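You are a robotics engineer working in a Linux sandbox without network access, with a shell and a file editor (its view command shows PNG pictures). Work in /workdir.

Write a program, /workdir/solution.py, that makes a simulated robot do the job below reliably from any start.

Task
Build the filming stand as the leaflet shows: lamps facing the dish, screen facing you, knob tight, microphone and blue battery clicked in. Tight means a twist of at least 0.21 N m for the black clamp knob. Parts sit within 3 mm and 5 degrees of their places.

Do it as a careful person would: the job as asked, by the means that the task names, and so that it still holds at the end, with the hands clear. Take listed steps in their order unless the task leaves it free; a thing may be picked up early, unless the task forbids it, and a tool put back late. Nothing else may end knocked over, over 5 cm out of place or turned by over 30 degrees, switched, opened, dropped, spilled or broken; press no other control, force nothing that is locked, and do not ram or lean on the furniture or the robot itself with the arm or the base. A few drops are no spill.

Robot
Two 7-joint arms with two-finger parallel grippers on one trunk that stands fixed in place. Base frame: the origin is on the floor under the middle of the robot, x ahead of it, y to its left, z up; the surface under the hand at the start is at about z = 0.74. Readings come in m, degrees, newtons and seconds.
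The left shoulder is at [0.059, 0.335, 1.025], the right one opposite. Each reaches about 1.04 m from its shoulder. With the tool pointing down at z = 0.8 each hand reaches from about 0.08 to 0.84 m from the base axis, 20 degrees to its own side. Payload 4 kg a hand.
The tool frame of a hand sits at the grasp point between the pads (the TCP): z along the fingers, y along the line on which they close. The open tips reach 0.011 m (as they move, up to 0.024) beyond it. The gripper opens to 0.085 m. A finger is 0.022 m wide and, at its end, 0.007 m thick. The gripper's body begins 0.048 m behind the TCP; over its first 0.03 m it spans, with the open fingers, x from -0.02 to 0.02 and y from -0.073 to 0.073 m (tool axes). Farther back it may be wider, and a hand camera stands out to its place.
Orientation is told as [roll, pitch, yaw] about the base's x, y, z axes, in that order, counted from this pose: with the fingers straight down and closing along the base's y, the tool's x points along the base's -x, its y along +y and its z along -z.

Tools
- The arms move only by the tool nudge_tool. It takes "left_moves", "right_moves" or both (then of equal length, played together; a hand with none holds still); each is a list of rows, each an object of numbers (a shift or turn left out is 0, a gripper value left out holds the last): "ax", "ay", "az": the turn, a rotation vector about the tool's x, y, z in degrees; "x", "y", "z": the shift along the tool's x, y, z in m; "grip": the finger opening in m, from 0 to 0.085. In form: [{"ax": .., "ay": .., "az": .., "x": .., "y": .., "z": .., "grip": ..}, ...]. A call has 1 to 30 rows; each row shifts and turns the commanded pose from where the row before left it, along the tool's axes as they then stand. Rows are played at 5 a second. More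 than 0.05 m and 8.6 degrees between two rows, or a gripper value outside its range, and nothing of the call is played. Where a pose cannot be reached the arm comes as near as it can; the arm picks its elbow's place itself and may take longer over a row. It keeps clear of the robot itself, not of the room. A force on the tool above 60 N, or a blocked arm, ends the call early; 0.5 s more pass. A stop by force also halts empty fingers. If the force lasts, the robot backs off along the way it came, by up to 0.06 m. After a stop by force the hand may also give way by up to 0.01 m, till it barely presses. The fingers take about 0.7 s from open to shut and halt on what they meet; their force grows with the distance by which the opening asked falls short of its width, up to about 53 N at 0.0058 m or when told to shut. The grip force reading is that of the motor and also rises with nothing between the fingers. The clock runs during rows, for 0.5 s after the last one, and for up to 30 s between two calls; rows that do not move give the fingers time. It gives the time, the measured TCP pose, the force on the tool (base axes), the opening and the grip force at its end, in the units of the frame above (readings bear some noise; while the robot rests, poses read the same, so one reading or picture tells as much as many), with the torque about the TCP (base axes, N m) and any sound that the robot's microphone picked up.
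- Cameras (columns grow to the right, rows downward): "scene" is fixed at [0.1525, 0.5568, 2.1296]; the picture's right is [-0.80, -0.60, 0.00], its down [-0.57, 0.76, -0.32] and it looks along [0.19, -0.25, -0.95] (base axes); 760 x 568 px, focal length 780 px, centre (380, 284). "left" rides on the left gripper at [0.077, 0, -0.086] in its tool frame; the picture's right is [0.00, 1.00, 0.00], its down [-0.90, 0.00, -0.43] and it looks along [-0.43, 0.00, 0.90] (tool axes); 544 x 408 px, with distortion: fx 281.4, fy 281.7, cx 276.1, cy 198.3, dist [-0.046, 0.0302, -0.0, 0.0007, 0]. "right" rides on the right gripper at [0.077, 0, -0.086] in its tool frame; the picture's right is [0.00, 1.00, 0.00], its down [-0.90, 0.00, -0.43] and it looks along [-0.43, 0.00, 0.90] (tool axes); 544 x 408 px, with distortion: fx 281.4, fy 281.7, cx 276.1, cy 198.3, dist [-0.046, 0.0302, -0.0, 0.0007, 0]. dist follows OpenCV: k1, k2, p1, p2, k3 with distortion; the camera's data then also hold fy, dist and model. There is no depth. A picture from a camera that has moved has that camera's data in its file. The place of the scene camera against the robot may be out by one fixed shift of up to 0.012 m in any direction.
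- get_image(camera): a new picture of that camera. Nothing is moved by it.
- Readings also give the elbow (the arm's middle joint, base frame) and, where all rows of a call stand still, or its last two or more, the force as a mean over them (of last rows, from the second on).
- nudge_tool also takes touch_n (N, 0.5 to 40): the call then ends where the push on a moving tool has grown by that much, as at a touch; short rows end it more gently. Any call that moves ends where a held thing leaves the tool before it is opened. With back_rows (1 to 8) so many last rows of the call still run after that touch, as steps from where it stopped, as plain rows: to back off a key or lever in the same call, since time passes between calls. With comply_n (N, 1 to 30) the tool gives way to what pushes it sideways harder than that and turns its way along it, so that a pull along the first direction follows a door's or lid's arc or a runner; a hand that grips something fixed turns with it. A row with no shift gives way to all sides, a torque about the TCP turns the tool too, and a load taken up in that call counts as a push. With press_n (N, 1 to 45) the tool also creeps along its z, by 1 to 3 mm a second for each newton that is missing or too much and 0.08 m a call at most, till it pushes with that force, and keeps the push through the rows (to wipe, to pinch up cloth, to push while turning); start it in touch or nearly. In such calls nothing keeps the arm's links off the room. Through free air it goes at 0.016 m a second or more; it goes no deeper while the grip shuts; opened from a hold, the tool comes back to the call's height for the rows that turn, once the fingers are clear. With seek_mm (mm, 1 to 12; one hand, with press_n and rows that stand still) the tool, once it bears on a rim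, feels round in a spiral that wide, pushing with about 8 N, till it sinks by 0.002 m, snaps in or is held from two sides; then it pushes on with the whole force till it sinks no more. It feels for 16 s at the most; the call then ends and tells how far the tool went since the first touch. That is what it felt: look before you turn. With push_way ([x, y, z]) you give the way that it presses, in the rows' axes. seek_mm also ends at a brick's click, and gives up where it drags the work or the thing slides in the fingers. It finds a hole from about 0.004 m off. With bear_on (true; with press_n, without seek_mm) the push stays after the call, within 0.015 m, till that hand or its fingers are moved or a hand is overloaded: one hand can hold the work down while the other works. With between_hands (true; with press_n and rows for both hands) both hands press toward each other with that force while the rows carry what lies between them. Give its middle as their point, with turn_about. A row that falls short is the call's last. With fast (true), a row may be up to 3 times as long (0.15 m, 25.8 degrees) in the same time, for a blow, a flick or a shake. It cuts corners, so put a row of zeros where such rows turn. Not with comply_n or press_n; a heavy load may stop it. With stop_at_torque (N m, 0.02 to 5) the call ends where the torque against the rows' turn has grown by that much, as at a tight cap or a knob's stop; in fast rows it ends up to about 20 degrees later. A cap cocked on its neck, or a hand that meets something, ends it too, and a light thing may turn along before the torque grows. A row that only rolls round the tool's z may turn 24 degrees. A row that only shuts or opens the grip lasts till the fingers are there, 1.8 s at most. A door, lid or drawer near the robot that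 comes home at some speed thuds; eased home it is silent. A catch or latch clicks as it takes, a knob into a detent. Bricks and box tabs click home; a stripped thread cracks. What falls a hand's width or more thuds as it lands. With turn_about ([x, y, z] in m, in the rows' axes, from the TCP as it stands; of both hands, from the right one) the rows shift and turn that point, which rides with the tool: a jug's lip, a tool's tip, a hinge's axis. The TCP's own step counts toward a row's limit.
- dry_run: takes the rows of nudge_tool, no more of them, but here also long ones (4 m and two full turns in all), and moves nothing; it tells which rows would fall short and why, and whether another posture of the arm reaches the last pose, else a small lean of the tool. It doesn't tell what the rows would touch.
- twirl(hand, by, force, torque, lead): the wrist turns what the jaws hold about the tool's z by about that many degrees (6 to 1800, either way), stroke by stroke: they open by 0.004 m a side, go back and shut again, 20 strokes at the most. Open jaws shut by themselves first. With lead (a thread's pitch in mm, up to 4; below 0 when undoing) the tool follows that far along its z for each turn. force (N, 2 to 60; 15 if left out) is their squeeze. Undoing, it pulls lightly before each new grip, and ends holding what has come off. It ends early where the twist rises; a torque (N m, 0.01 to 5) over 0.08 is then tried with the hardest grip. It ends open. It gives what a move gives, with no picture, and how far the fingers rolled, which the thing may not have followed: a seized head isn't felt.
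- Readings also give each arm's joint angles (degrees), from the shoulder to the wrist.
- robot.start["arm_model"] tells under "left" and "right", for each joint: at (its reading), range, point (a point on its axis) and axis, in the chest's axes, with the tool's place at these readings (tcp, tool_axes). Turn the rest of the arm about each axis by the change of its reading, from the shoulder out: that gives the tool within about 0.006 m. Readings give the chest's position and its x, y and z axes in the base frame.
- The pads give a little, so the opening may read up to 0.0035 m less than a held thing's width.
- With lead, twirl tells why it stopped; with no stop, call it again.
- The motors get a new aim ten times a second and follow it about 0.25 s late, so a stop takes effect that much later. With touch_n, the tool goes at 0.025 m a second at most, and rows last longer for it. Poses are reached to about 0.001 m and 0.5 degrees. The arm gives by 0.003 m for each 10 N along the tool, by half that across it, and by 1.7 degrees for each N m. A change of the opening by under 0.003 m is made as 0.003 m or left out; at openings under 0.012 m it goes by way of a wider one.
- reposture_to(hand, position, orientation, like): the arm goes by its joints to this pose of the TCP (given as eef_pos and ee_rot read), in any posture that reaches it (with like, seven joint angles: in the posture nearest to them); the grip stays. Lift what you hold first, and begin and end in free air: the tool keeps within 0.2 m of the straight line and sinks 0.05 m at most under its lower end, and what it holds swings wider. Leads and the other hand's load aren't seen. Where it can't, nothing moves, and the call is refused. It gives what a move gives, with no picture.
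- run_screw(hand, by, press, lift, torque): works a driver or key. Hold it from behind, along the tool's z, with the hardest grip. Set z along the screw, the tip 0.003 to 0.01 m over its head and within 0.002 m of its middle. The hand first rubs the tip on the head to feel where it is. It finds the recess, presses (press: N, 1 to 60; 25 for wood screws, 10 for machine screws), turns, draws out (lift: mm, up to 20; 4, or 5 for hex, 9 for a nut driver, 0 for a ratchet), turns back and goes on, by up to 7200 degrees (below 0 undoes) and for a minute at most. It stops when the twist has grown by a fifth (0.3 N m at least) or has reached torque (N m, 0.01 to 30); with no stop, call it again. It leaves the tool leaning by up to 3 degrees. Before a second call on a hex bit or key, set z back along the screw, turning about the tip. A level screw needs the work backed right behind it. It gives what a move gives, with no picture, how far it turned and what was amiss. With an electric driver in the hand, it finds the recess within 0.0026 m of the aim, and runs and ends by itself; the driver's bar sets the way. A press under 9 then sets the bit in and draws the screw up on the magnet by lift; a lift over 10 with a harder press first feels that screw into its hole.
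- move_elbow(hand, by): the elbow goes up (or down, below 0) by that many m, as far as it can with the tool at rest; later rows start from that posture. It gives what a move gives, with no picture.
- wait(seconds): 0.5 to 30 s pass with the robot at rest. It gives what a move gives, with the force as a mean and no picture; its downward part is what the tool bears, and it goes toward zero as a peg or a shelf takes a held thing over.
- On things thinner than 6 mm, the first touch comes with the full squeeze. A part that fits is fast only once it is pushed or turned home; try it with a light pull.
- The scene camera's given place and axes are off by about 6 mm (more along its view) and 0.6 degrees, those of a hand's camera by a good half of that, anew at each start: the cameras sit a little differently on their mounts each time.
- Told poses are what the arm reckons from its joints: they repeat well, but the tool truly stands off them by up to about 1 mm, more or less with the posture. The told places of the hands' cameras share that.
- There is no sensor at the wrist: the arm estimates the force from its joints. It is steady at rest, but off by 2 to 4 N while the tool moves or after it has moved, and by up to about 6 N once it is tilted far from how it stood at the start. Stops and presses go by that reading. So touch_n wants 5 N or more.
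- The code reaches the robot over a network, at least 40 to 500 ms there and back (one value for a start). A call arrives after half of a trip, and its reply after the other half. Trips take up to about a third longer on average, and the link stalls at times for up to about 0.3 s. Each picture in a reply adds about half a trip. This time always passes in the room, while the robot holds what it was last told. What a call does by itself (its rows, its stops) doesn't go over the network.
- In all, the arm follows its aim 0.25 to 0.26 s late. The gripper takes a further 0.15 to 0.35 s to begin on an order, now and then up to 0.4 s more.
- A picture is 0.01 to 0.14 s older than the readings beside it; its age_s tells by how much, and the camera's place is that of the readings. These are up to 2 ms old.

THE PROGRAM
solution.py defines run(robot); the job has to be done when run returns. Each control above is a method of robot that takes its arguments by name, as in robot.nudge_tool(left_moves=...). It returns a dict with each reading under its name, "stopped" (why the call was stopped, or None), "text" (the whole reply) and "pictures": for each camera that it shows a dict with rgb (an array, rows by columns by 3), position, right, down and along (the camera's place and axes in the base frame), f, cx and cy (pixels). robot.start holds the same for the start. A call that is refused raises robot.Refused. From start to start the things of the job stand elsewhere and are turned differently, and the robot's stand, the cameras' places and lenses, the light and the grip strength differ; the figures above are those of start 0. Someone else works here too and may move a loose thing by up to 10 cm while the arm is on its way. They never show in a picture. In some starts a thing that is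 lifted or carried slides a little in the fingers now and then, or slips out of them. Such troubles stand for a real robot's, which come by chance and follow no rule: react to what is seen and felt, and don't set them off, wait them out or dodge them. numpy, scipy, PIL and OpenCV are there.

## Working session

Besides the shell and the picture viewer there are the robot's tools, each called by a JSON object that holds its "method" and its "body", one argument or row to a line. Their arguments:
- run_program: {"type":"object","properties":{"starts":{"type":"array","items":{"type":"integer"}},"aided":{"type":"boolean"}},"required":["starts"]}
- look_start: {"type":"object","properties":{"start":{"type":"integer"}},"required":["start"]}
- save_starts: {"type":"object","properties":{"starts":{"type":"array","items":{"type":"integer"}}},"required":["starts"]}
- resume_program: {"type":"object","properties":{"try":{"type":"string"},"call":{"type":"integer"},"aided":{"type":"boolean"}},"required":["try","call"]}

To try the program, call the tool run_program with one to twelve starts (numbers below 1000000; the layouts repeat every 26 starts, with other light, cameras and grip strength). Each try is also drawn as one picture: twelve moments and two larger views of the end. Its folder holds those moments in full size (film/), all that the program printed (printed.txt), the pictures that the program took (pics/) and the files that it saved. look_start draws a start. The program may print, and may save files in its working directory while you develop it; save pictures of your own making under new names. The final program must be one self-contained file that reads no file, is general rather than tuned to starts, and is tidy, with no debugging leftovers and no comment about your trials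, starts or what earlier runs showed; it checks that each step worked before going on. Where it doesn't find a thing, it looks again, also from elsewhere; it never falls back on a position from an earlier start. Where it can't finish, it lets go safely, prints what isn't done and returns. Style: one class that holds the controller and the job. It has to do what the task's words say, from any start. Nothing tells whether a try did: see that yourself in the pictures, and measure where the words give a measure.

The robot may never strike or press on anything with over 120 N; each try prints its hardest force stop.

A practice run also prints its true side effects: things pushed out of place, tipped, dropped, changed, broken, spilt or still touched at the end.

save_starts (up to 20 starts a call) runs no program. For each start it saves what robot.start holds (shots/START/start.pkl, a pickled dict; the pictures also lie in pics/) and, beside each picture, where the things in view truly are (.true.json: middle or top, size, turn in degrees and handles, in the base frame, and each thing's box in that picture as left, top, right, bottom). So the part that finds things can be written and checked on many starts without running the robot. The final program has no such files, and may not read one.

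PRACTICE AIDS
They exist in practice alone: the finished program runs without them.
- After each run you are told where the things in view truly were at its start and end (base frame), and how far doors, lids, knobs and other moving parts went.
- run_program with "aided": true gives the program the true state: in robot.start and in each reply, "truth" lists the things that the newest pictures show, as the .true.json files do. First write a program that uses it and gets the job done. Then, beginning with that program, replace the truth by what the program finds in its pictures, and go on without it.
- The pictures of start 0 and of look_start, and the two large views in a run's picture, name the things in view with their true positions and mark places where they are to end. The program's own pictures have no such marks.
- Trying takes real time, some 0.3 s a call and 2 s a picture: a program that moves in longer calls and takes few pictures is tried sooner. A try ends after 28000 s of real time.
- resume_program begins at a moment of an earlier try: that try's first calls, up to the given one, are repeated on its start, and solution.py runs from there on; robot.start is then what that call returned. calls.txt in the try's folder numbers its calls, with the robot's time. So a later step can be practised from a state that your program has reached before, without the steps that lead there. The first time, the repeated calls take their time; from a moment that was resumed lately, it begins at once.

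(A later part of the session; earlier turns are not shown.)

```bash
cd /workdir && wc -l src/*.py && cat src/e_job.py | sed -n 1,420p
```

```text
   424 src/a_geometry.py
    70 src/b_parts.py
   275 src/c_vision.py
   400 src/c_z_search.py
   206 src/d_arm.py
   229 src/d_grasp.py
  1121 src/e_job.py
  2725 total


# ---------------------------------------------------------------------------------------------
# The job.
# ---------------------------------------------------------------------------------------------

def leaflet_step(name, kind, host, seat, depth, clicks=False, press=(0, 0)):
    """A part's seat in its host, how deep it goes in and where on its top it is pushed home (millimetres)."""
    top = SHAPES[kind].corners[:, 2].max()
    return Record(name=name, kind=kind, host=host, seat=seat, depth=depth * MM, clicks=clicks,
                  press=np.array([press[0] * MM, press[1] * MM, top]))


STEPS = [
    leaflet_step('reflector card', 'card', 'base', at(0, 26, 15), 14),
    leaflet_step('dish', 'dish', 'base', at(0, -30, 15), 4),
    leaflet_step('monitor', 'monitor', 'base', at(-78, 72, 15), 20),
    leaflet_step('power bank', 'power bank', 'base', at(78, 72, 15), 20),
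    leaflet_step('left stalk', 'stalk', 'base', at(-100, -30, 15), 25),
    leaflet_step('right stalk', 'stalk', 'base', at(100, -30, 15), 25),
    leaflet_step('left lamp', 'head', 'left stalk', at(3, 0, 70, 90), 20),
    leaflet_step('right lamp', 'head', 'right stalk', at(-3, 0, 70, -90), 20),
    leaflet_step('left diffuser', 'diffuser', 'left lamp', at(0, -12.65, 4.5), 45.5),
    leaflet_step('right diffuser', 'diffuser', 'right lamp', at(0, -12.65, 4.5), 45.5),
    leaflet_step('left lamp battery', 'yellow battery', 'left lamp', at(0, 5, 28), 22),
    leaflet_step('right lamp battery', 'yellow battery', 'right lamp', at(0, 5, 28), 22),
    leaflet_step('column', 'column', 'base', at(0, 70, 15), 50),
    leaflet_step('boom', 'boom', 'column', at(0, -32.5, 146), 24, press=(0, 50)),
    leaflet_step('knob', 'knob', 'boom', at(0, 32.5, 32), 8),
    leaflet_step('microphone', 'microphone', 'boom', at(0, 80.3, 18), 14, clicks=True),
    leaflet_step('camera', 'camera', 'boom', at(0, -67.5, 4), 15),
    leaflet_step('windshield', 'windshield', 'microphone', at(0, 0, 35), 25),
    leaflet_step('blue battery', 'blue battery', 'camera', at(0, 0, 28), 19, clicks=True),
]
TRAYS = ('grey tray', 'beige tray')
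HOLDERS = [('card', 'grey tray', at(-75, 35, 10)), ('monitor', 'grey tray', at(80, 35, 10)),
           ('column', 'grey tray', at(-105, 115, 10)), ('stalk', 'grey tray', at(-20, 115, 10)),
           ('stalk', 'grey tray', at(40, 115, 10)), ('diffuser', 'beige tray', at(-100, 110, 10)),
           ('diffuser', 'beige tray', at(-10, 110, 10))]
SEARCH_ORDER = ['boom', 'dish', 'windshield', 'yellow battery', 'blue battery', 'monitor', 'head', 'camera',
                'microphone', 'knob', 'card', 'power bank', 'diffuser', 'column', 'stalk']
DARK_KINDS = ('head', 'camera', 'microphone', 'knob')  # these may be taken for one another
KNOB_PITCH, KNOB_TWIST = 1.25, 0.36
FACING_YAW = -90
BASE_LIFT = 0.02
GIVE = 0.3 * MM  # of the arm along the tool, for each newton

HANDS = ('left', 'right')
OTHER = {'left': 'right', 'right': 'left'}
SIDE = {'left': 1, 'right': -1}
EASY_POSTURES = {'left': [-38, 15, 0, 81, 0, 84, 126], 'right': [-22, 9, 0, 88, 0, 83, 118]}
ROOM = box_set([as_box(block(1100, 2400, 0, TABLE / MM, 750)), as_box(block(500, 1100, 0, 880, -80))])
WALL = box_set([as_box(block(2000, 200, 0, 2000, 500, -900))])  # counted from the middle of the work
FLAT = spreads(0.05, 4, 4, 0.2)
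LEANING = spreads(1, 4, 4, 0.6)
SEATED = spreads(0.8, 1.5, 1.5, 0.3)


class StandBuilder:
    """Drives the robot, keeps track of where everything is, and works through the leaflet."""

    def __init__(self, robot):
        self.robot, self.readings = robot, dict(robot.start)
        chest = pose(np.transpose(robot.start['chest axes']), robot.start['chest position'])
        self.arms = {hand: make_arm(robot.start['arm_model'][hand], chest) for hand in HANDS}
        self.tools = {hand: self.read_tool(hand) for hand in HANDS}
        self.told_mounts = {hand: [] for hand in HANDS}
        self.corrections = {hand: np.eye(4) for hand in HANDS}
        self.tried = {hand: [] for hand in HANDS}
        self.furniture, self.parts, self.built, self.held = {}, [], {}, {}
        self.unseen = box_set([as_box(block(900, 2000, 0, 975, 700))])
        self.edge, self.middle, self.clicked = None, 0.1, False

    # ----- The robot's state ------------------------------------------------------------------

    def read_tool(self, hand):
        roll, pitch, yaw = self.readings[f'{hand}_ee_rot']
        return pose(tool_rotation(yaw, pitch, roll), self.readings[f'{hand}_eef_pos'])

    def set_tool(self, hand, tool):
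        self.tools[hand] = tool
        if hand in self.held:
            self.held[hand].pose = tool @ inverse(self.held[hand].grasp.pose)

    def joints(self, hand):
        return np.array(self.readings[f'{hand}_joint angles'], float)

    def opening(self, hand):
        return float(np.clip(self.readings[f'{hand}_width'], 0, OPEN))

    def call(self, control, **arguments):
        try:
            reply = getattr(self.robot, control)(**arguments)
        except self.robot.Refused as refusal:
            raise RuntimeError(f'{control} was refused: {refusal}') from refusal
        self.readings.update(reply)
        self.clicked |= any(sound in str(reply.get('heard')) for sound in ('click', 'snap'))
        for hand in HANDS:
            self.set_tool(hand, self.read_tool(hand))
        return reply

    def spans(self, hand, grasp):
        """Whether the fingers squeeze and stand as they do in this grasp."""
        least = 0 if grasp.shut else max(0.3 * grasp.width, grasp.width - 0.007)
        return self.opening(hand) > least and self.readings[f'{hand}_grasp_force'] > 1.5

    def check_hold(self, hand):
        """Raises if the hand should hold a part and its fingers have shut further than that allows."""
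        part = self.held.get(hand)
        if part and not self.spans(hand, part.grasp):
            part.doubtful, part.grasp.width = True, max(self.opening(hand), 0.005)
            if self.spans(hand, part.grasp):
                raise RuntimeError(f'the {part.kind} has turned in the {hand} hand')
            del self.held[hand]
            raise RuntimeError(f'the {part.kind} slipped out of the {hand} hand')

    # ----- What stands where --------------------------------------------------------------------

    def things(self, *without):
        everything = [*self.furniture.values(), *self.parts]
        return [thing for thing in everything if thing.pose is not None and not any(thing is other for other in without)]

    def known(self, *without):
        return [(thing.shape, thing.pose) for thing in self.things(*without)]

    def scenery(self, *without):
        """The boxes of the ground (table and plates) and of everything that stands on it."""
        ground, others = [ROOM], [self.unseen, placed(WALL, pose(position=self.middle * EY))]
        for thing in self.things(*without):
            boxes = placed(thing.shape.hull, thing.pose)
            plates = int(thing.shape.floor > 0)
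            ground.append(some(boxes, slice(plates)))
            others.append(some(boxes, slice(plates, None)))
        return joined(ground), joined(others)

    def arm_boxes(self, hand):
        return arm_boxes(self.arms[hand], self.joints(hand), self.tools[hand], self.opening(hand))

    def obstacles(self, hand):
        return joined([*self.scenery(self.held.get(hand)), self.arm_boxes(OTHER[hand])])

    def body(self, hand):
        """The boxes of the hand and of what it holds, in the tool frame."""
        part = self.held.get(hand)
        return loaded_hand(part.shape, part.grasp) if part else hand_boxes(self.opening(hand))

    def add_part(self, kind, t):
        self.parts.append(Record(kind=kind, shape=SHAPES[kind], pose=t, doubtful=t is None, grasp=None, jammed=False))
        return self.parts[-1]

    def is_loose(self, part):
        return not any(part is other for other in [*self.built.values(), *self.held.values()])

    def move_stand(self, name, t):
        """Notes a new pose for a built part; whatever is built on it goes along."""
        change = t @ inverse(self.built[name].pose)
        for step in STEPS:
            if step.host == name and step.name in self.built:
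                self.move_stand(step.name, change @ self.built[step.name].pose)
        self.built[name].pose = t

    # ----- Moving -----------------------------------------------------------------------------

    def play_together(self, rows, **options):
        """Plays equally many rows for each of some hands and tells why they were stopped, if they were."""
        stopped = None
        for first in range(0, max(map(len, rows.values()), default=0), 30):
            if not stopped:
                stopped = self.call('nudge_tool', **{f'{hand}_moves': rows[hand][first:first + 30] for hand in rows}, **options)['stopped']
        return stopped

    def play(self, hand, rows, **options):
        stopped = self.play_together({hand: rows}, **options)
        self.check_hold(hand)
        return stopped

    def shift_to(self, hand, goal, step=0.02, opening=None):
        """A short straight move through free air; a hand that starts from a push may need a second go."""
        rows = [] if opening is None else [{'grip': opening}]
        for _ in range(2):
            stopped = self.play(hand, rows + rows_along(self.tools[hand], straight_way(self.tools[hand], goal, step, 6)) + [{}])
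            short = np.linalg.norm(goal[:3, 3] - self.tools[hand][:3, 3])
            if stopped or short < 0.004:
                break
        if stopped or short > 0.008:
            raise RuntimeError(f'the {hand} hand did not arrive: {stopped or "it fell short"}')

    def feel_to(self, hand, goal, force=8):
        """A slow straight move that ends at a touch; tells by how much it fell short."""
        self.play(hand, rows_along(self.tools[hand], straight_way(self.tools[hand], goal, 0.004, 1.5)), touch_n=force)
        return np.linalg.norm(goal[:3, 3] - self.tools[hand][:3, 3])

    def grip(self, hand, opening):
        self.call('nudge_tool', **{f'{hand}_moves': [{'grip': opening}, {}]})

    def let_go(self, hand):
        part = self.held.pop(hand)
        self.grip(hand, best_opening(part.grasp.width, self.tools[hand], self.scenery(part)[1]))

    def rise(self, hand, least=0.03):
        """Goes straight up until the hand and its load are clear of everything."""
        goal = cleared(self.body(hand), self.tools[hand], joined(self.scenery(self.held.get(hand))), least)
        self.shift_to(hand, goal, 0.012 if hand in self.held else 0.025)

    def route(self, hand, goals, margins=(0.02,)):
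        """A route to the first of the goals that has one, with the widest of the margins that allows one; or None."""
        task = self.body(hand), self.obstacles(hand)
        routes = (plan_route(self.arms[hand], self.joints(hand), self.tools[hand], goal, *task, margin) for margin in margins for goal in goals)
        return next(filter(None, routes), None)

    def way_out(self, hand):
        """A route to the resting pose, or else to some pose high at the arm's own side; or None."""
        rest, now = self.rest_pose(hand), self.tools[hand][:3, :3]
        goals = [pose(r, rest[:3, 3] + shift) for shift in (0, (0.1, -0.2 * SIDE[hand], 0.03))
                 for r in (rest[:3, :3], swing(now[:, 2], -EZ) @ now, now)]
        return self.route(hand, goals, (0.02, 0.012, 0.007))

    def rest_joints(self, hand):
        arm, easy = self.arms[hand], np.array(EASY_POSTURES[hand], float)
        return followed(arm, easy, straight_way(forward(arm, easy[None])[0][0], self.rest_pose(hand)))[-1]

    def resting_boxes(self, hand):
        return arm_boxes(self.arms[hand], self.rest_joints(hand), self.rest_pose(hand), OPEN)

    def route_from_rest(self, hand, goal, body, obstacles, margin=0.02):
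        """The route that the arm would take from its resting posture, or None."""
        return plan_route(self.arms[hand], self.rest_joints(hand), self.rest_pose(hand), goal, body, obstacles, margin)

    def follow(self, hand, route):
        loaded = hand in self.held
        pace, rows = (0.04, 8.2) if loaded else (0.07, 17), []
        for start, end, long_way in route.legs:
            if np.abs(start - end).max() > 1e-6:
                rows += rows_along(start, straight_way(start, end, *pace, long_way)) + [{}]
        stopped = self.play(hand, rows + [{}], fast=not loaded)
        miss = inverse(route.legs[-1][1]) @ self.tools[hand]
        if stopped or np.linalg.norm(miss[:3, 3]) > 0.012 or angle_of(miss) > 6:
            raise RuntimeError(f'the {hand} hand did not arrive: {stopped or "it fell short"}')
        if elbow_swivel(self.arms[hand], self.joints(hand)) > 28:
            self.call('move_elbow', hand=hand, by=0.3)

    def travel(self, hand, goal):
        """Takes the hand to a pose clear of things, by way of its resting posture if need be."""
        route = self.route(hand, [goal], (0.02, 0.015))
        if route is None:
            self.unwind(hand)
            route = self.route(hand, [goal], (0.02, 0.015, 0.012))
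        if route is None:
            raise RuntimeError(f'there is no way for the {hand} hand')
        self.follow(hand, route)

    def unwind(self, hand):
        """Brings the arm back to an easy posture at its side."""
        route = self.way_out(hand)
        if route:
            self.follow(hand, route)
        else:
            self.shift_to(hand, shifted(self.tools[hand], max(1.1 - self.tools[hand][2, 3], 0) * EZ), 0.03)
        self.call('reposture_to', hand=hand, position=self.rest_pose(hand)[:3, 3].tolist(),
                  orientation=[0, 0, 90 * SIDE[hand]], like=EASY_POSTURES[hand])
        self.check_hold(hand)

    def rest_pose(self, hand):
        return pose(tool_rotation(90 * SIDE[hand]), (0.41, self.middle + 0.53 * SIDE[hand], 1.07))

    def rest(self, hand):
        if np.linalg.norm(self.tools[hand][:3, 3] - self.rest_pose(hand)[:3, 3]) > 0.03:
            self.travel(hand, self.rest_pose(hand))

    def freest_first(self):
        """The hands in the order in which they can leave: an empty one first, and one that the other doesn't hem in."""
        return sorted(HANDS, key=lambda hand: (self.way_out(hand) is None, hand in self.held))

    # ----- Looking ----------------------------------------------------------------------------

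    def view_of(self, hand, picture):
        told = camera_pose(picture)
        self.told_mounts[hand].append(inverse(self.read_tool(hand)) @ told)
        mount = np.median(self.told_mounts[hand], 0)
        self.set_tool(hand, told @ inverse(pose(Rotation.from_matrix(mount[:3, :3]).as_matrix(), mount[:3, 3])))
        fingers = placed(joined([finger_boxes(self.opening(hand)), link_boxes(self.opening(hand))]), self.tools[hand])
        return make_view(picture, hand, self.tools[hand], joined([fingers, self.arm_boxes(OTHER[hand])]), self.corrections[hand])

    def look(self, hand):
        return self.view_of(hand, self.robot.get_image(camera=hand)['pictures'][hand])

    def look_at(self, hand, target, distance, sights=(-EZ,), yaw=None):
        """A list with a view of a point, taken roughly along one of the sights; empty if there is no way to take one."""
        if self.opening(hand) < OPEN - 0.005:
            self.grip(hand, OPEN)
        arm, body, obstacles = self.arms[hand], hand_boxes(OPEN), self.obstacles(hand)
        tools = np.concatenate([viewpoints(target, distance * more) for more in (1, 1.25)])
        like = self.tools[hand][:3, :3] if yaw is None else tool_rotation(yaw, -10)
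        ways = tools[:, :3, :3] @ SIGHT
        costs = (0.7 * strain(arm, tools) + (np.min([angle_between(ways, sight) for sight in sights], 0) / 14) ** 2
                 + (angle_of(like.T @ tools[:, :3, :3]) / (70 if yaw is None else 20)) ** 2
                 + 2 * (np.arange(len(tools)) >= len(STANCES)))
        if yaw is None:
            costs += 8 * boxes_hide(obstacles, target - distance * ways, target - 0.03 * ways, -2 * MM)
        order = cheapest(costs, 500)
        order = order[box_gaps(body, tools[order], obstacles) > 0.021]
        for tool in best_distinct(ANY_TOOL, tools[order], -costs[order], 0.04, 12):
            route = self.route(hand, [tool])
            if route and (not self.held or plan_route(arm, route.joints, tool, self.rest_pose(hand), body, obstacles)):
                self.follow(hand, route)
                return [self.look(hand)]
        return []

    def look_round(self, target, distance, count=3, slant=28):
        """Views of a point from several sides, by the hand on its side."""
        hand = 'left' if target[1] > 0.02 else 'right'
        self.rest(OTHER[hand])
        ways = turn(EZ, CHANCE.uniform(-20, 20) + (np.arange(count) - (count - 1) / 2) * 270 / count) @ turn(EY, -slant) @ -EZ
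        return [view for way in ways for view in self.look_at(hand, target, distance, [way])]

    def survey(self, offset=0):
        """Views of both trays, of the table round them and of the base."""
        views = []
        for hand, tray in zip(HANDS, (self.furniture['grey tray'], self.furniture['beige tray'])):
            self.rest(OTHER[hand])
            for k in range(4):
                yaw = SIDE[hand] * (25 + 85 * k + offset)
                for side in (-1, 1) if k < 2 else (1, -1):
                    views += self.look_at(hand, tray.pose[:3, 3] + 0.02 * EX + side * 0.14 * turn(EZ, yaw) @ EX, 0.35, yaw=yaw)
                if k < 3:
                    views += self.look_at(hand, self.built['base'].pose[:3, 3], 0.3, yaw=yaw + 20 * SIDE[hand])
        return views

    def work_area(self):
        """Two corners of the part of the table where the kit may lie."""
        trays = np.array([self.furniture[name].pose[:2, 3] for name in TRAYS])
        return np.array([self.edge, trays[:, 1].min() - 0.36]), trays.max(0) + (0.33, 0.33)

    def find_furniture(self):
        """Finds the trays, the base and the leaflet from high above, and returns the views."""
        views = [self.view_of(hand, self.robot.start['pictures'][hand]) for hand in HANDS]
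        for yaw, pitch, out in ((25, 0, 0.2), (15, -25, 0.22), (70, -10, 0.3), (25, 10, 0.4)):
            for hand in HANDS:
                wrist = pose(tool_rotation(SIDE[hand] * yaw, pitch), (0.45, 0.05 + SIDE[hand] * out, 1.42))
                self.travel(hand, wrist @ at(z=310))
                views.append(self.look(hand))
            if len(views) < 6:
                continue
            for name in ('beige tray', 'grey tray', 'base', 'leaflet'):
                if name not in self.furniture and (name != 'leaflet' or len(self.furniture) == 3):
                    middle = np.mean([thing.pose[:2, 3] for thing in self.things()] or [0], 0)
                    t = (search_leaflet(views, self.known(), middle + (0.26, 0)) if name == 'leaflet'
                         else search_board(SHAPES[name], views, self.known(), (0.3, -0.7), (0.95, 0.8)))
                    if t is not None:
                        self.furniture[name] = Record(kind=name, shape=SHAPES[name], pose=t, doubtful=False, grasp=None)
            if len(self.furniture) == 4:
                self.built['base'] = self.furniture['base']
                self.middle = np.mean([self.furniture[name].pose[1, 3] for name in TRAYS])
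                return views
        raise RuntimeError('the trays, the base and the leaflet were not all found')

    def find_everything(self):
        """Surveys the table, calibrates the cameras on the trays and the base, and finds the parts."""
        views = self.find_furniture()
        expected = [(kind, self.furniture[tray].pose @ place) for kind, tray, place in HOLDERS]
        self.unseen = joined([box_set([as_box(block(900, 2000, 0, 865, 700))])] + [placed(SHAPES[kind].hull, t) for kind, t in expected])
        views += self.survey()
        calibrate(views, [self.furniture[name] for name in ('base', 'grey tray', 'beige tray')], self.corrections, self.known()[3:])
        leaflet, middle = self.furniture['leaflet'], self.built['base'].pose[:3, 3]
        again = search_leaflet(views, self.known(leaflet), leaflet.pose[:2, 3])
        leaflet.pose = leaflet.pose if again is None else again
        self.edge = table_edge(views, (0.2, middle[1] - 0.45), (middle[0], middle[1] + 0.45))
        for kind, tray, place in HOLDERS:
            shape, t = SHAPES[kind], self.furniture[tray].pose @ place
            guesses = scattered(shape, np.array([t, t @ at(yaw=180)]), 100, 0.002, SLIDING)
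            near = best_views(views, apply(t, shape.middle), 8)
            found = best_of(shape, fits_from(shape, guesses, near, self.known(), MM, ON_TABLE, spreads(0.02, 3, 2, 0.02)))
            self.add_part(kind, found.pose if is_plausible(found) and pose_distances(shape, found.pose[None], t)[0] < 2.1 * shape.radius else None)
        for kind in SEARCH_ORDER:
            while sum(part.kind == kind for part in self.parts) < sum(step.kind == kind for step in STEPS):
                self.add_part(kind, None)
        self.find_parts([part for part in self.parts if part.pose is None], views)

    def find_parts(self, parts, views):
        """Searches the whole table for parts, those that show beyond doubt first, and looks closer at the others."""
        results = {}
        for part in parts:
            part.pose = None
        for good_enough in (is_certain, is_plausible):
            for k, part in sorted(enumerate(parts), key=lambda item: SEARCH_ORDER.index(item[1].kind)):
                if part.pose is None:
                    results[k] = self.find_in(part, views, *self.work_area(), good_enough)
        self.unseen = box_set([])
        for k, found in results.items():
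            if found and not is_settled(found):
                self.look_closer(parts[k])

    def find_in(self, part, views, low, high, good_enough=is_plausible):
        """Searches the views for a part between two corners of the table, and notes what comes of it."""
        heights = TABLE + 0.007, TABLE + 0.007 + min(1.7 * part.shape.radius, 0.09)
        found = search(part.shape, views, self.known(part), [*low, heights[0]], [*high, heights[1]])
        found = found if found and good_enough(found) else None
        part.pose, part.doubtful = found and found.pose, not found
        return found

    def look_closer(self, part):
        """Makes sure of a part's pose from near by."""
        middle = apply(part.pose, part.shape.middle)
        views = self.look_round(middle, 0.17 + part.shape.radius, slant=33)
        if len(views) > 1:
            found = fit_at(part.shape, middle, views, self.known(part))
            again = judged(part.shape, fitted(part.shape, part.pose, views, self.known(part)), views, self.known(part))
            found = max((found, laid_flat(part.shape, again, views, self.known(part))), key=lambda result: result.evidence)
            good = is_plausible(found) and found.edges > 0.42 and not is_buried(part.shape, found.pose, self.known(part))
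            part.pose, part.doubtful = found.pose if good else None, not good

    def find_again(self, part):
        """Looks for a part that may not be where it was: first there and near there, then on the whole table."""
        if part.pose is not None:
            middle, others = apply(part.pose, part.shape.middle), self.known(part)
            was, part.doubtful = part.pose, True
            views = self.look_round((middle + (*middle[:2], TABLE)) / 2, 0.3, 4, 24)
            still = judged(part.shape, fitted(part.shape, was, views, others, spreads(2, 3, 3, 2), 3), views, others)
            found = self.find_in(part, views, np.maximum(middle[:2] - 0.2, self.work_area()[0]), middle[:2] + 0.2)
            elsewhere = found is None or pose_distances(part.shape, found.pose[None], was)[0] > 2 * part.shape.radius
```

```bash
cd /workdir && sed -n 420,790p src/e_job.py
```

```text
            elsewhere = found is None or pose_distances(part.shape, found.pose[None], was)[0] > 2 * part.shape.radius
            if is_plausible(still) and still.edges > 0.45 and (elsewhere or still.evidence > found.evidence):
                part.pose, part.doubtful = laid_flat(part.shape, still, views, others).pose, False
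            elif found and not is_settled(found):
                self.look_closer(part)
        alike = [other for other in self.parts if other.kind in DARK_KINDS and self.is_loose(other)]
        for offset, parts in ((25, [part]), (50, alike if part.kind in DARK_KINDS else [part])):
            if part.doubtful:
                self.find_parts(parts, self.survey(offset))
        if part.doubtful:
            raise RuntimeError(f'the {part.kind} is nowhere to be seen')

    def see_held(self, hand, views):
        """Measures how the held part sits between the pads."""
        part, tool = self.held[hand], self.tools[hand]
        axes, pads = tool[:3, :3], apply(tool, 0.01 * EZ)
        freedom = np.diag([0.0, 1, 0, 1, 0, 1]) @ np.kron(np.eye(2), axes.T) @ across_sight(views, apply(part.pose, part.shape.middle))
        belief = spreads(2 if part.kind == 'dish' else 0.5, 2, 0.9 * len(views), 0.4, axes[:, [2, 0, 1]])
        found = refitted(part.shape, part.pose, views, self.known(part), belief, 0.008, freedom, pads)
        if found.edges > 0.25:
            part.pose, part.grasp.pose = found.pose, inverse(found.pose) @ tool
        elif found.due > 60:
            raise RuntimeError(f'the {part.kind} does not sit in the hand as it should')

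    def see_stand(self, view, host):
        """Measures the base, and the built part that is to take the next one."""
        for name in dict.fromkeys(('base', host)):
            thing = self.built[name]
            belief, freedom = (spreads(0.02, 1, 2, 0.02), ON_TABLE) if name == 'base' else (SEATED, np.diag([0.2, 0.2, 0.3, 1, 1, 0]))
            found = refitted(thing.shape, thing.pose, [view], self.known(thing), belief, 0.003, freedom)
            if found.edges > 0.3 and found.due > 100:
                self.move_stand(name, found.pose)
            elif found.edges < 0.2 and found.due > 500 and name == 'base':
                thing.doubtful = True
                raise RuntimeError('the base is not where it was')

    def find_base_again(self):
        """Looks for the base where it was and round there."""
        base = self.built['base']
        views = self.look_round(base.pose[:3, 3], 0.36, 3, 22)
        others = [(thing.shape, thing.pose) for thing in self.things() if self.is_loose(thing)]
        guesses = scattered(base.shape, base.pose[None], 3000, 0.05, np.diag([0, 0, 0.6, 1, 1, 0]))
        was, results = base.pose, []
        for t in (was, best_of(base.shape, fits_from(base.shape, guesses, views, others, 0.015, ON_TABLE, STANDING)).pose):
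            self.move_stand('base', t)
            results.append(refitted(base.shape, t, views, self.known(base), STANDING, 0.003, ON_TABLE))
        found = max(results, key=lambda result: result.edges)
        base.doubtful = found.edges < 0.25
        self.move_stand('base', was if base.doubtful else found.pose)
        if base.doubtful:
            raise RuntimeError('the base was not found again')

    # ----- Planning how to take a part ------------------------------------------------------------

    def joints_after(self, hand, joints, part, grasp, tools, obstacles, loaded=False):
        """An arm's joints after it has come down on each tool pose in turn, with the part from the first on; or None."""
        arm, carrying = self.arms[hand], loaded_hand(part.shape, grasp)
        now, aside = forward(arm, joints[None])[0][0], self.resting_boxes(OTHER[hand])
        for tool in tools:
            about = obstacles if loaded else joined([obstacles, placed(part.shape.hull, tool @ inverse(grasp.pose))])
            body = carrying if loaded else hand_boxes(OPEN)
            above, after = cleared(body, tool, about), cleared(carrying, tool, obstacles)
            down = straight_way(above, tool, 0.01)
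            if box_gaps(hand_boxes(min(grasp.width + PLAY, OPEN)), down, obstacles).min() < 0.5 * MM:
                return None
            route = plan_route(arm, joints, now, above, body, joined([about, aside]))
            track = route and followed(arm, route.joints, np.concatenate([down[::3], straight_way(tool, after, 0.03)]))
            if track is None:
                return None
            joints, now, loaded = track[-1], after, True
        return joints

    def can_go(self, hand, *task):
        """Whether an arm can do that from where it is, or else from its resting posture."""
        return any(self.joints_after(hand, joints, *task) is not None for joints in (self.joints(hand), self.rest_joints(hand)))

    def can_pass(self, giver, part, first, second, poses, obstacles):
        """Whether the giver can take a part from the first pose to the second, and the other hand from there to the third."""
        start, meeting, goal = poses
        taker, arm = OTHER[giver], self.arms[giver]
        joints = self.joints_after(giver, self.rest_joints(giver), part, first, [start @ first.pose, meeting @ first.pose], obstacles)
        track = None if joints is None else followed(arm, joints, (meeting @ first.pose)[None])
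        if track is None:
            return False
        holding = [arm_boxes(arm, track[0], meeting @ first.pose, first.width), placed(part.shape.hull, meeting)]
        route = self.route_from_rest(taker, meeting @ second.pose @ STEP_BACK, hand_boxes(OPEN), joined([obstacles, *holding]), 0.023)
        track = route and followed(self.arms[taker], route.joints, (meeting @ second.pose)[None])
        return track is not None and self.joints_after(taker, track[0], part, second, [goal @ second.pose], obstacles, True) is not None

    def plan_transfer(self, part, goals, extra, usable=None, without=()):
        """How to get a part to one of the goal poses: with one hand, or by passing it to the other; or None."""
        grasps, (ground, others) = grasps_of(part.kind), self.scenery(part, *without)
        obstacles, starts = joined([ground, others]), part.pose[None]
        if part.shape.folds == ROUND:
            level = np.cross(EZ, part.pose[:3, 2]) + 1e-6 * EY
            starts = nearest_alike(part.shape, part.pose, pose(np.stack([np.cross(level, part.pose[:3, 2]), level, part.pose[:3, 2]], 1))) @ part.shape.symmetries
        picks = grasp_options(self.arms, part.shape, grasps, starts, ground, others, 70, 45)
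        if not any(np.isfinite(costs).any() for costs in picks.costs.values()):
            return None
        places = grasp_options(self.arms, part.shape, grasps, goals, ground, others, 62, 28)
        for hand in HANDS:
            picks.costs[hand] += grasps.cost[:, None] + 0.4 * (angle_of(inverse(self.tools[hand]) @ picks.tools) / 180) ** 2
            picks.costs[hand] += sum(0.7 + 3 * are_alike(picks.tools, tool, 25) for tool in self.tried[hand])
            places.costs[hand] += extra + (0 if usable is None else np.where(usable, 0, np.inf)[:, None])
        passing = None
        for _ in range(40):
            totals = {hand: picks.costs[hand].min(1) + places.costs[hand].min(1) for hand in HANDS}
            hand = min(HANDS, key=lambda h: totals[h].min())
            g = np.argmin(totals[hand])
            if totals[hand][g] > 7 and passing is None:
                passing = self.plan_passing(part, grasps, starts, goals, picks, places, obstacles) or False
            if not np.isfinite(totals[hand][g]) or (passing and passing.cost < totals[hand][g]):
                break
            s, grasp = np.argmin(picks.costs[hand][g]), chosen(grasps, g)
            p = np.argmin(places.costs[hand][g] + 0.6 * (angle_of(inverse(starts[s]) @ goals) / 180) ** 2)
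            if self.can_go(hand, part, grasp, [picks.tools[g, s], places.tools[g, p]], obstacles):
                return Record(cost=totals[hand][g], hand=hand, grasp=grasp, start=starts[s], goal=goals[p], second=None)
            failed, k = (places, p) if self.can_go(hand, part, grasp, [picks.tools[g, s]], obstacles) else (picks, s)
            failed.costs[hand][are_alike(failed.tools, failed.tools[g, k])] = np.inf
        return passing or None

    def plan_passing(self, part, grasps, starts, goals, picks, places, obstacles):
        """A plan in which one hand lifts the part and the other takes it over in the air, or None."""
        pairs = []
        for giver in HANDS:
            costs = picks.costs[giver].min(1), places.costs[OTHER[giver]].min(1) + grasps.cost
            pairs += [(cost, giver, a, b) for cost, a, b in itertools.islice(grasp_pairs(grasps, *costs, opposed, 0.004), 10)]
        for cost, giver, a, b in sorted(pairs)[:10]:
            taker, first, second = OTHER[giver], chosen(grasps, a), chosen(grasps, b)
            s, p = np.argmin(picks.costs[giver][a]), np.argmin(places.costs[taker][b])
            for meeting in meeting_poses(self.arms, {giver: first, taker: second}, part.shape, obstacles)[:4]:
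                if self.can_pass(giver, part, first, second, (starts[s], meeting, goals[p]), obstacles):
                    return Record(cost=cost + 4, hand=giver, grasp=first, start=starts[s], goal=goals[p], second=second, meeting=meeting)
        return None

    def spare_places(self, part, most=30):
        """Poses in which the part would lie flat on a free patch of a tray, and what each costs."""
        grid = grid_between((-0.12, -0.12, 0), (0.12, 0.12, 0), (0.03, 0.03, 1)).reshape(-1, 3)
        spots = np.vstack([apply(self.furniture[name].pose, grid + SHAPES[name].floor * EZ) for name in TRAYS])
        r = turn(EZ, np.arange(0, 360, 30)) @ levelled(part.shape, part.pose)
        lying = pose(r, -((part.shape.corners - part.shape.middle) @ r[0, 2]).min() * EZ - r @ part.shape.middle)
        goals = shifted(lying, spots[:, None]).reshape(-1, 4, 4)
        gaps = box_gaps(part.shape.hull, goals, self.scenery(part)[1], 0.05)
        middles = np.repeat(spots, len(r), 0)
        rim = np.tile(np.repeat(np.abs(grid).max(1), len(r)), 2) + 0.8 * part.shape.radius - 0.13
        costs = (((0.05 - gaps) / 0.02) ** 2 + (np.maximum(rim, 0) / 0.02) ** 2
                 + 3 * np.linalg.norm(middles - part.pose[:3, 3], axis=1)
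                 + (np.maximum(0.24 - np.abs(middles[:, 1] - self.built['base'].pose[1, 3]), 0) / 0.03) ** 2)
        best = cheapest(np.where(gaps > 0.01, costs, np.inf), most)
        return goals[best], costs[best]

    # ----- Taking, passing and putting down -------------------------------------------------------

    def shut_on(self, hand, kind, grasp):
        self.grip(hand, grasp.shut)
        if not self.spans(hand, grasp) or self.opening(hand) > grasp.width + 0.005:
            self.grip(hand, min(grasp.width + 0.016, OPEN))
            raise RuntimeError(f'the {hand} hand did not get hold of the {kind}')

    def close_on(self, hand, part, grasp):
        """Shuts the fingers on a part and notes how it is held."""
        self.shut_on(hand, part.kind, grasp)
        short = (inverse(part.pose @ grasp.pose) @ self.tools[hand])[:3, 3] * (1, 0, 1)
        part.grasp = Record(**{**vars(grasp), 'pose': grasp.pose @ pose(position=short)})
        part.doubtful, self.held[hand] = False, part

    def reach_round(self, hand, part, grasp):
        """Looks at a part from above and comes down round it."""
        if self.opening(hand) < OPEN - 0.005:
            self.grip(hand, OPEN)
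        above = cleared(hand_boxes(OPEN), part.pose @ grasp.pose, joined(self.scenery()))
        self.travel(hand, above)
        view, part.doubtful = self.look(hand), True
        belief, freedom = (FLAT, ON_TABLE) if lean_of(part.shape, part.pose) < 0.5 else (LEANING, np.diag([0.2, 0.2, 1, 1, 1, 0]))
        found = refitted(part.shape, part.pose, [view], self.known(part), belief, 0.003, freedom)
        if found.edges < 0.33 or found.colours < 0.25 or found.moved > 0.008:
            raise RuntimeError(f'the {part.kind} is not as it was')
        part.pose = found.pose
        tool = part.pose @ grasp.pose
        opening = best_opening(grasp.width, tool, self.scenery(part)[1])
        self.shift_to(hand, shifted(tool, (above[2, 3] - tool[2, 3]) * EZ), opening=opening)
        if self.feel_to(hand, tool) > 0.004:
            raise RuntimeError(f'the {hand} hand met something on its way down to the {part.kind}')

    def pass_over(self, giver, plan):
        """Holds the part out, and lets the other hand take it."""
        part, taker = self.held[giver], OTHER[giver]
        self.travel(giver, plan.meeting @ part.grasp.pose)
        self.see_held(giver, [self.look(giver)])
        if self.opening(taker) < OPEN - 0.005:
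            self.grip(taker, OPEN)
        self.travel(taker, part.pose @ plan.second.pose @ STEP_BACK)
        views = [self.look(taker)]
        self.see_held(giver, [self.look(giver), *views])
        freedom = across_sight(views, apply(part.pose, part.shape.middle))
        found = refitted(part.shape, part.pose, views, self.known(part), spreads(1, 1, 0.8, 0.8), 0.002, freedom)
        if found.edges > 0.3:
            part.grasp.pose = inverse(found.pose) @ self.tools[giver]
            part.pose = found.pose
        tool = part.pose @ plan.second.pose
        self.shift_to(taker, tool @ STEP_BACK, opening=min(plan.second.width + 0.014, OPEN))
        width = part.grasp.width
        try:
            if self.feel_to(taker, tool) > 0.004:
                raise RuntimeError(f'the {taker} hand could not reach round the {part.kind}')
            self.check_hold(giver)
            self.close_on(taker, part, plan.second)
        except RuntimeError:
            self.shift_to(taker, tool @ STEP_BACK, 0.012)
            raise
        del self.held[giver]
        self.grip(giver, min(width + 0.014, OPEN))
        self.shift_to(giver, self.tools[giver] @ STEP_BACK, 0.012)
        self.check_hold(taker)
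        self.rest(giver)

    def take(self, part, plan):
        """Grips a part as planned, and returns the hand."""
        part.pose = plan.start
        self.tried[plan.hand].append(plan.start @ plan.grasp.pose)
        self.rest(OTHER[plan.hand])
        self.reach_round(plan.hand, part, plan.grasp)
        self.close_on(plan.hand, part, plan.grasp)
        return plan.hand

    def fetch(self, part, plan):
        """Carries out a plan as far as holding the part in the hand that is to place it, and returns that hand."""
        self.rise(self.take(part, plan))
        if plan.second is None:
            return plan.hand
        self.pass_over(plan.hand, plan)
        return OTHER[plan.hand]

    def put_down(self, hand, goal):
        part = self.held[hand]
        self.travel(hand, cleared(self.body(hand), goal @ part.grasp.pose, joined(self.scenery(part))))
        self.feel_to(hand, shifted(goal @ part.grasp.pose, -0.012 * EZ), 6)
        self.let_go(hand)
        part.doubtful = True
        self.rise(hand, 0.05)

    def set_aside(self, part, plan=None):
        """Takes a part that is in the way, or lies badly, to a free patch of a tray."""
        plan = plan or self.plan_transfer(part, *self.spare_places(part))
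        if plan is None:
            raise RuntimeError(f'the {part.kind} is in the way and cannot be moved')
        self.put_down(self.fetch(part, plan), plan.goal)
        self.find_again(part)

    def free_hand(self, hand):
        """After a trouble: puts down what the hand holds, or else opens it, and takes it clear."""
        part = self.held.get(hand)
        if part:
            self.rise(hand, 0.01)
            goals, extra = self.spare_places(part)
            grasp = Record(**{name: np.array([value]) for name, value in vars(part.grasp).items()})
            options = grasp_options({hand: self.arms[hand]}, part.shape, grasp, goals, *self.scenery(part), 85, 45)
            costs, obstacles = options.costs[hand][0] + extra, joined(self.scenery(part))
            for k in cheapest(costs, 12):
                if self.can_go(hand, part, part.grasp, [options.tools[0, k]], obstacles, True):
                    return self.put_down(hand, goals[k])
            return self.put_down(hand, shifted(part.pose, apply(goals[0], part.shape.middle) - apply(part.pose, part.shape.middle)))
        if box_gaps(self.body(hand), self.tools[hand], joined(self.scenery()))[0] < 0.015:
            self.rise(hand)

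    def clear_hands(self):
        """Frees the hands and takes them to their sides, as far as each will."""
        for hand in self.freest_first():
            try:
                self.free_hand(hand)
                self.rest(hand)
            except RuntimeError as trouble:
                print(trouble)

    # ----- The leaflet's steps --------------------------------------------------------------------

    def base_amiss(self):
        """By how many degrees the base has to turn to face the robot."""
        return wrapped(FACING_YAW - heading(self.built['base'].pose[:3, 0]))

    def place_base(self):
        """Brings the base within easy reach, with its front to the robot."""
        base = self.built['base']
        target = np.array([max(self.edge + 0.115, min(base.pose[0, 3], 0.52)), self.middle])
        for _ in range(8):
            amiss = self.base_amiss()
            far = base.pose[0, 3] > target[0] + 0.04
            if abs(amiss) < 10 and not far:
                return
            plan = self.plan_base(target, amiss) or (far and self.plan_base(target, 0))
            if not plan:
                raise RuntimeError('there is no way to move the base')
            if abs(amiss) < 10 and base.pose[0, 3] - plan.way[-1, 0, 3] < 0.03:
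                return
            if plan.blocking:
                self.set_aside(plan.blocking[0])
            else:
                self.carry_base(plan)
                self.find_base_again()
        raise RuntimeError('the base did not come all the way')

    def plan_base(self, target, amiss):
        """The way for the base, a grasp for each hand and the loose parts that lie in that way; or None."""
        base, grasps = self.built['base'], grasps_of('base')
        fixed = joined(placed(thing.shape.hull, thing.pose) for thing in self.furniture.values() if thing is not base)
        loose = [part for part in self.parts if part.pose is not None]
        boxes = [placed(part.shape.hull, part.pose) for part in loose]
        lift, suiting = (BASE_LIFT, balanced) if abs(amiss) > 15 else (0, apart)
        way = base_way(base.pose, target, amiss, lift, base.shape.hull, fixed, joined(boxes))
        gaps = [box_gaps(base.shape.hull, way, one) for one in boxes]
        blocking = [part for part, gap in zip(loose, gaps) if gap.min() < min(MM, gap[0] - 2 * MM)]
        grasps = chosen(grasps, (grasps.cost < 0.6) & (grasps.pose[:, 2, 2] < -0.8) & (grasps.pose[:, 2, 3] > 0.041))
        options = grasp_options(self.arms, base.shape, grasps, way[[*range(0, len(way), 3), -1]], *self.scenery(base, *blocking), 45, 25)
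        costs = [options.costs[hand].mean(1) + 3 * grasps.cost + 1.5 * np.abs(grasps.pose[:, 0, 1]) for hand in HANDS]
        for _, *pair in itertools.islice(grasp_pairs(grasps, *costs, suiting, 0.025), 40):
            for order in (1, -1):
                holds = {hand: chosen(grasps, g) for hand, g in zip(HANDS[::order], pair[::order])}
                if self.can_carry(holds, way):
                    return Record(holds=holds, way=way, blocking=blocking)
        return None

    def can_carry(self, holds, way):
        """Whether the arms, one after the other, can get from their resting postures to the base and along its way."""
        scenery, arms = joined(self.scenery()), []
        for hand, hold in holds.items():
            tools, arm = way @ hold.pose, self.arms[hand]
            above = shifted(cleared(hand_boxes(OPEN), tools[0], scenery), 0.005 * EZ)
            route = self.route_from_rest(hand, above, hand_boxes(OPEN), joined([scenery, *[boxes[0] for boxes in arms]]), 0.025)
            track = route and followed(arm, route.joints, tools)
            if track is None:
                return False
            arms.append([arm_boxes(arm, joints, tool, hold.width + 0.022) for joints, tool in zip(track, tools)])
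        return all(box_gaps(one, np.eye(4), other)[0] > 0.005 for one, other in zip(*arms))

    def carry_base(self, plan):
        """Takes the base by two of its sockets, moves it along the planned way and lets go."""
        base = self.built['base']
        for hand in HANDS:
            self.unwind(hand)
        for hand, hold in plan.holds.items():
            self.reach_round(hand, base, hold)
        try:
            for hand in HANDS:
                self.shut_on(hand, 'base', plan.holds[hand])
            starts = dict(self.tools)
            way = shifted(plan.way, 0.2 * (plan.way[:, 2:3, 3] - plan.way[0, 2, 3]) * EZ)  # the arms sag under the load
            moves = np.concatenate([straight_way(a, b, 0.007, 3) for a, b in zip(way, way[1:])]) @ inverse(way[0])
            if self.play_together({hand: rows_along(starts[hand], moves @ starts[hand]) + [{}] for hand in HANDS}):
                holding = [hand for hand in HANDS if self.spans(hand, plan.holds[hand])]
                drops = {hand: (starts[hand][2, 3] - self.tools[hand][2, 3]) * np.linspace(0.1, 1, 10)[:, None] * EZ for hand in holding}
                self.play_together({hand: rows_along(self.tools[hand], shifted(self.tools[hand], drops[hand])) for hand in holding}, touch_n=20)
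            moved = self.tools['left'] @ inverse(starts['left']) @ base.pose
            base.pose = pose(turn(EZ, heading(moved[:3, 0])), [*moved[:2, 3], TABLE])
        finally:
            self.play_together({hand: [{'grip': plan.holds[hand].width + 0.018}, {}] for hand in HANDS})
        for hand in HANDS:
            self.rise(hand, 0.05)
        for hand in self.freest_first():
            self.unwind(hand)

    def seat_of(self, step):
        return self.built[step.host].pose @ step.seat

    def height_over_seat(self, part, step):
        """How far the part stands above its seat; infinite if it isn't in line with it."""
        local = inverse(self.seat_of(step)) @ nearest_alike(part.shape, part.pose, self.seat_of(step))
        return local[2, 3] if np.linalg.norm(local[:2, 3]) < 0.005 and angle_of(local) < 9 else np.inf

    def parts_for(self, step):
        """The loose parts of the step's kind; only the one at the seat, if one has been left there."""
        parts = [part for part in self.parts if part.kind == step.kind and self.is_loose(part)]
```

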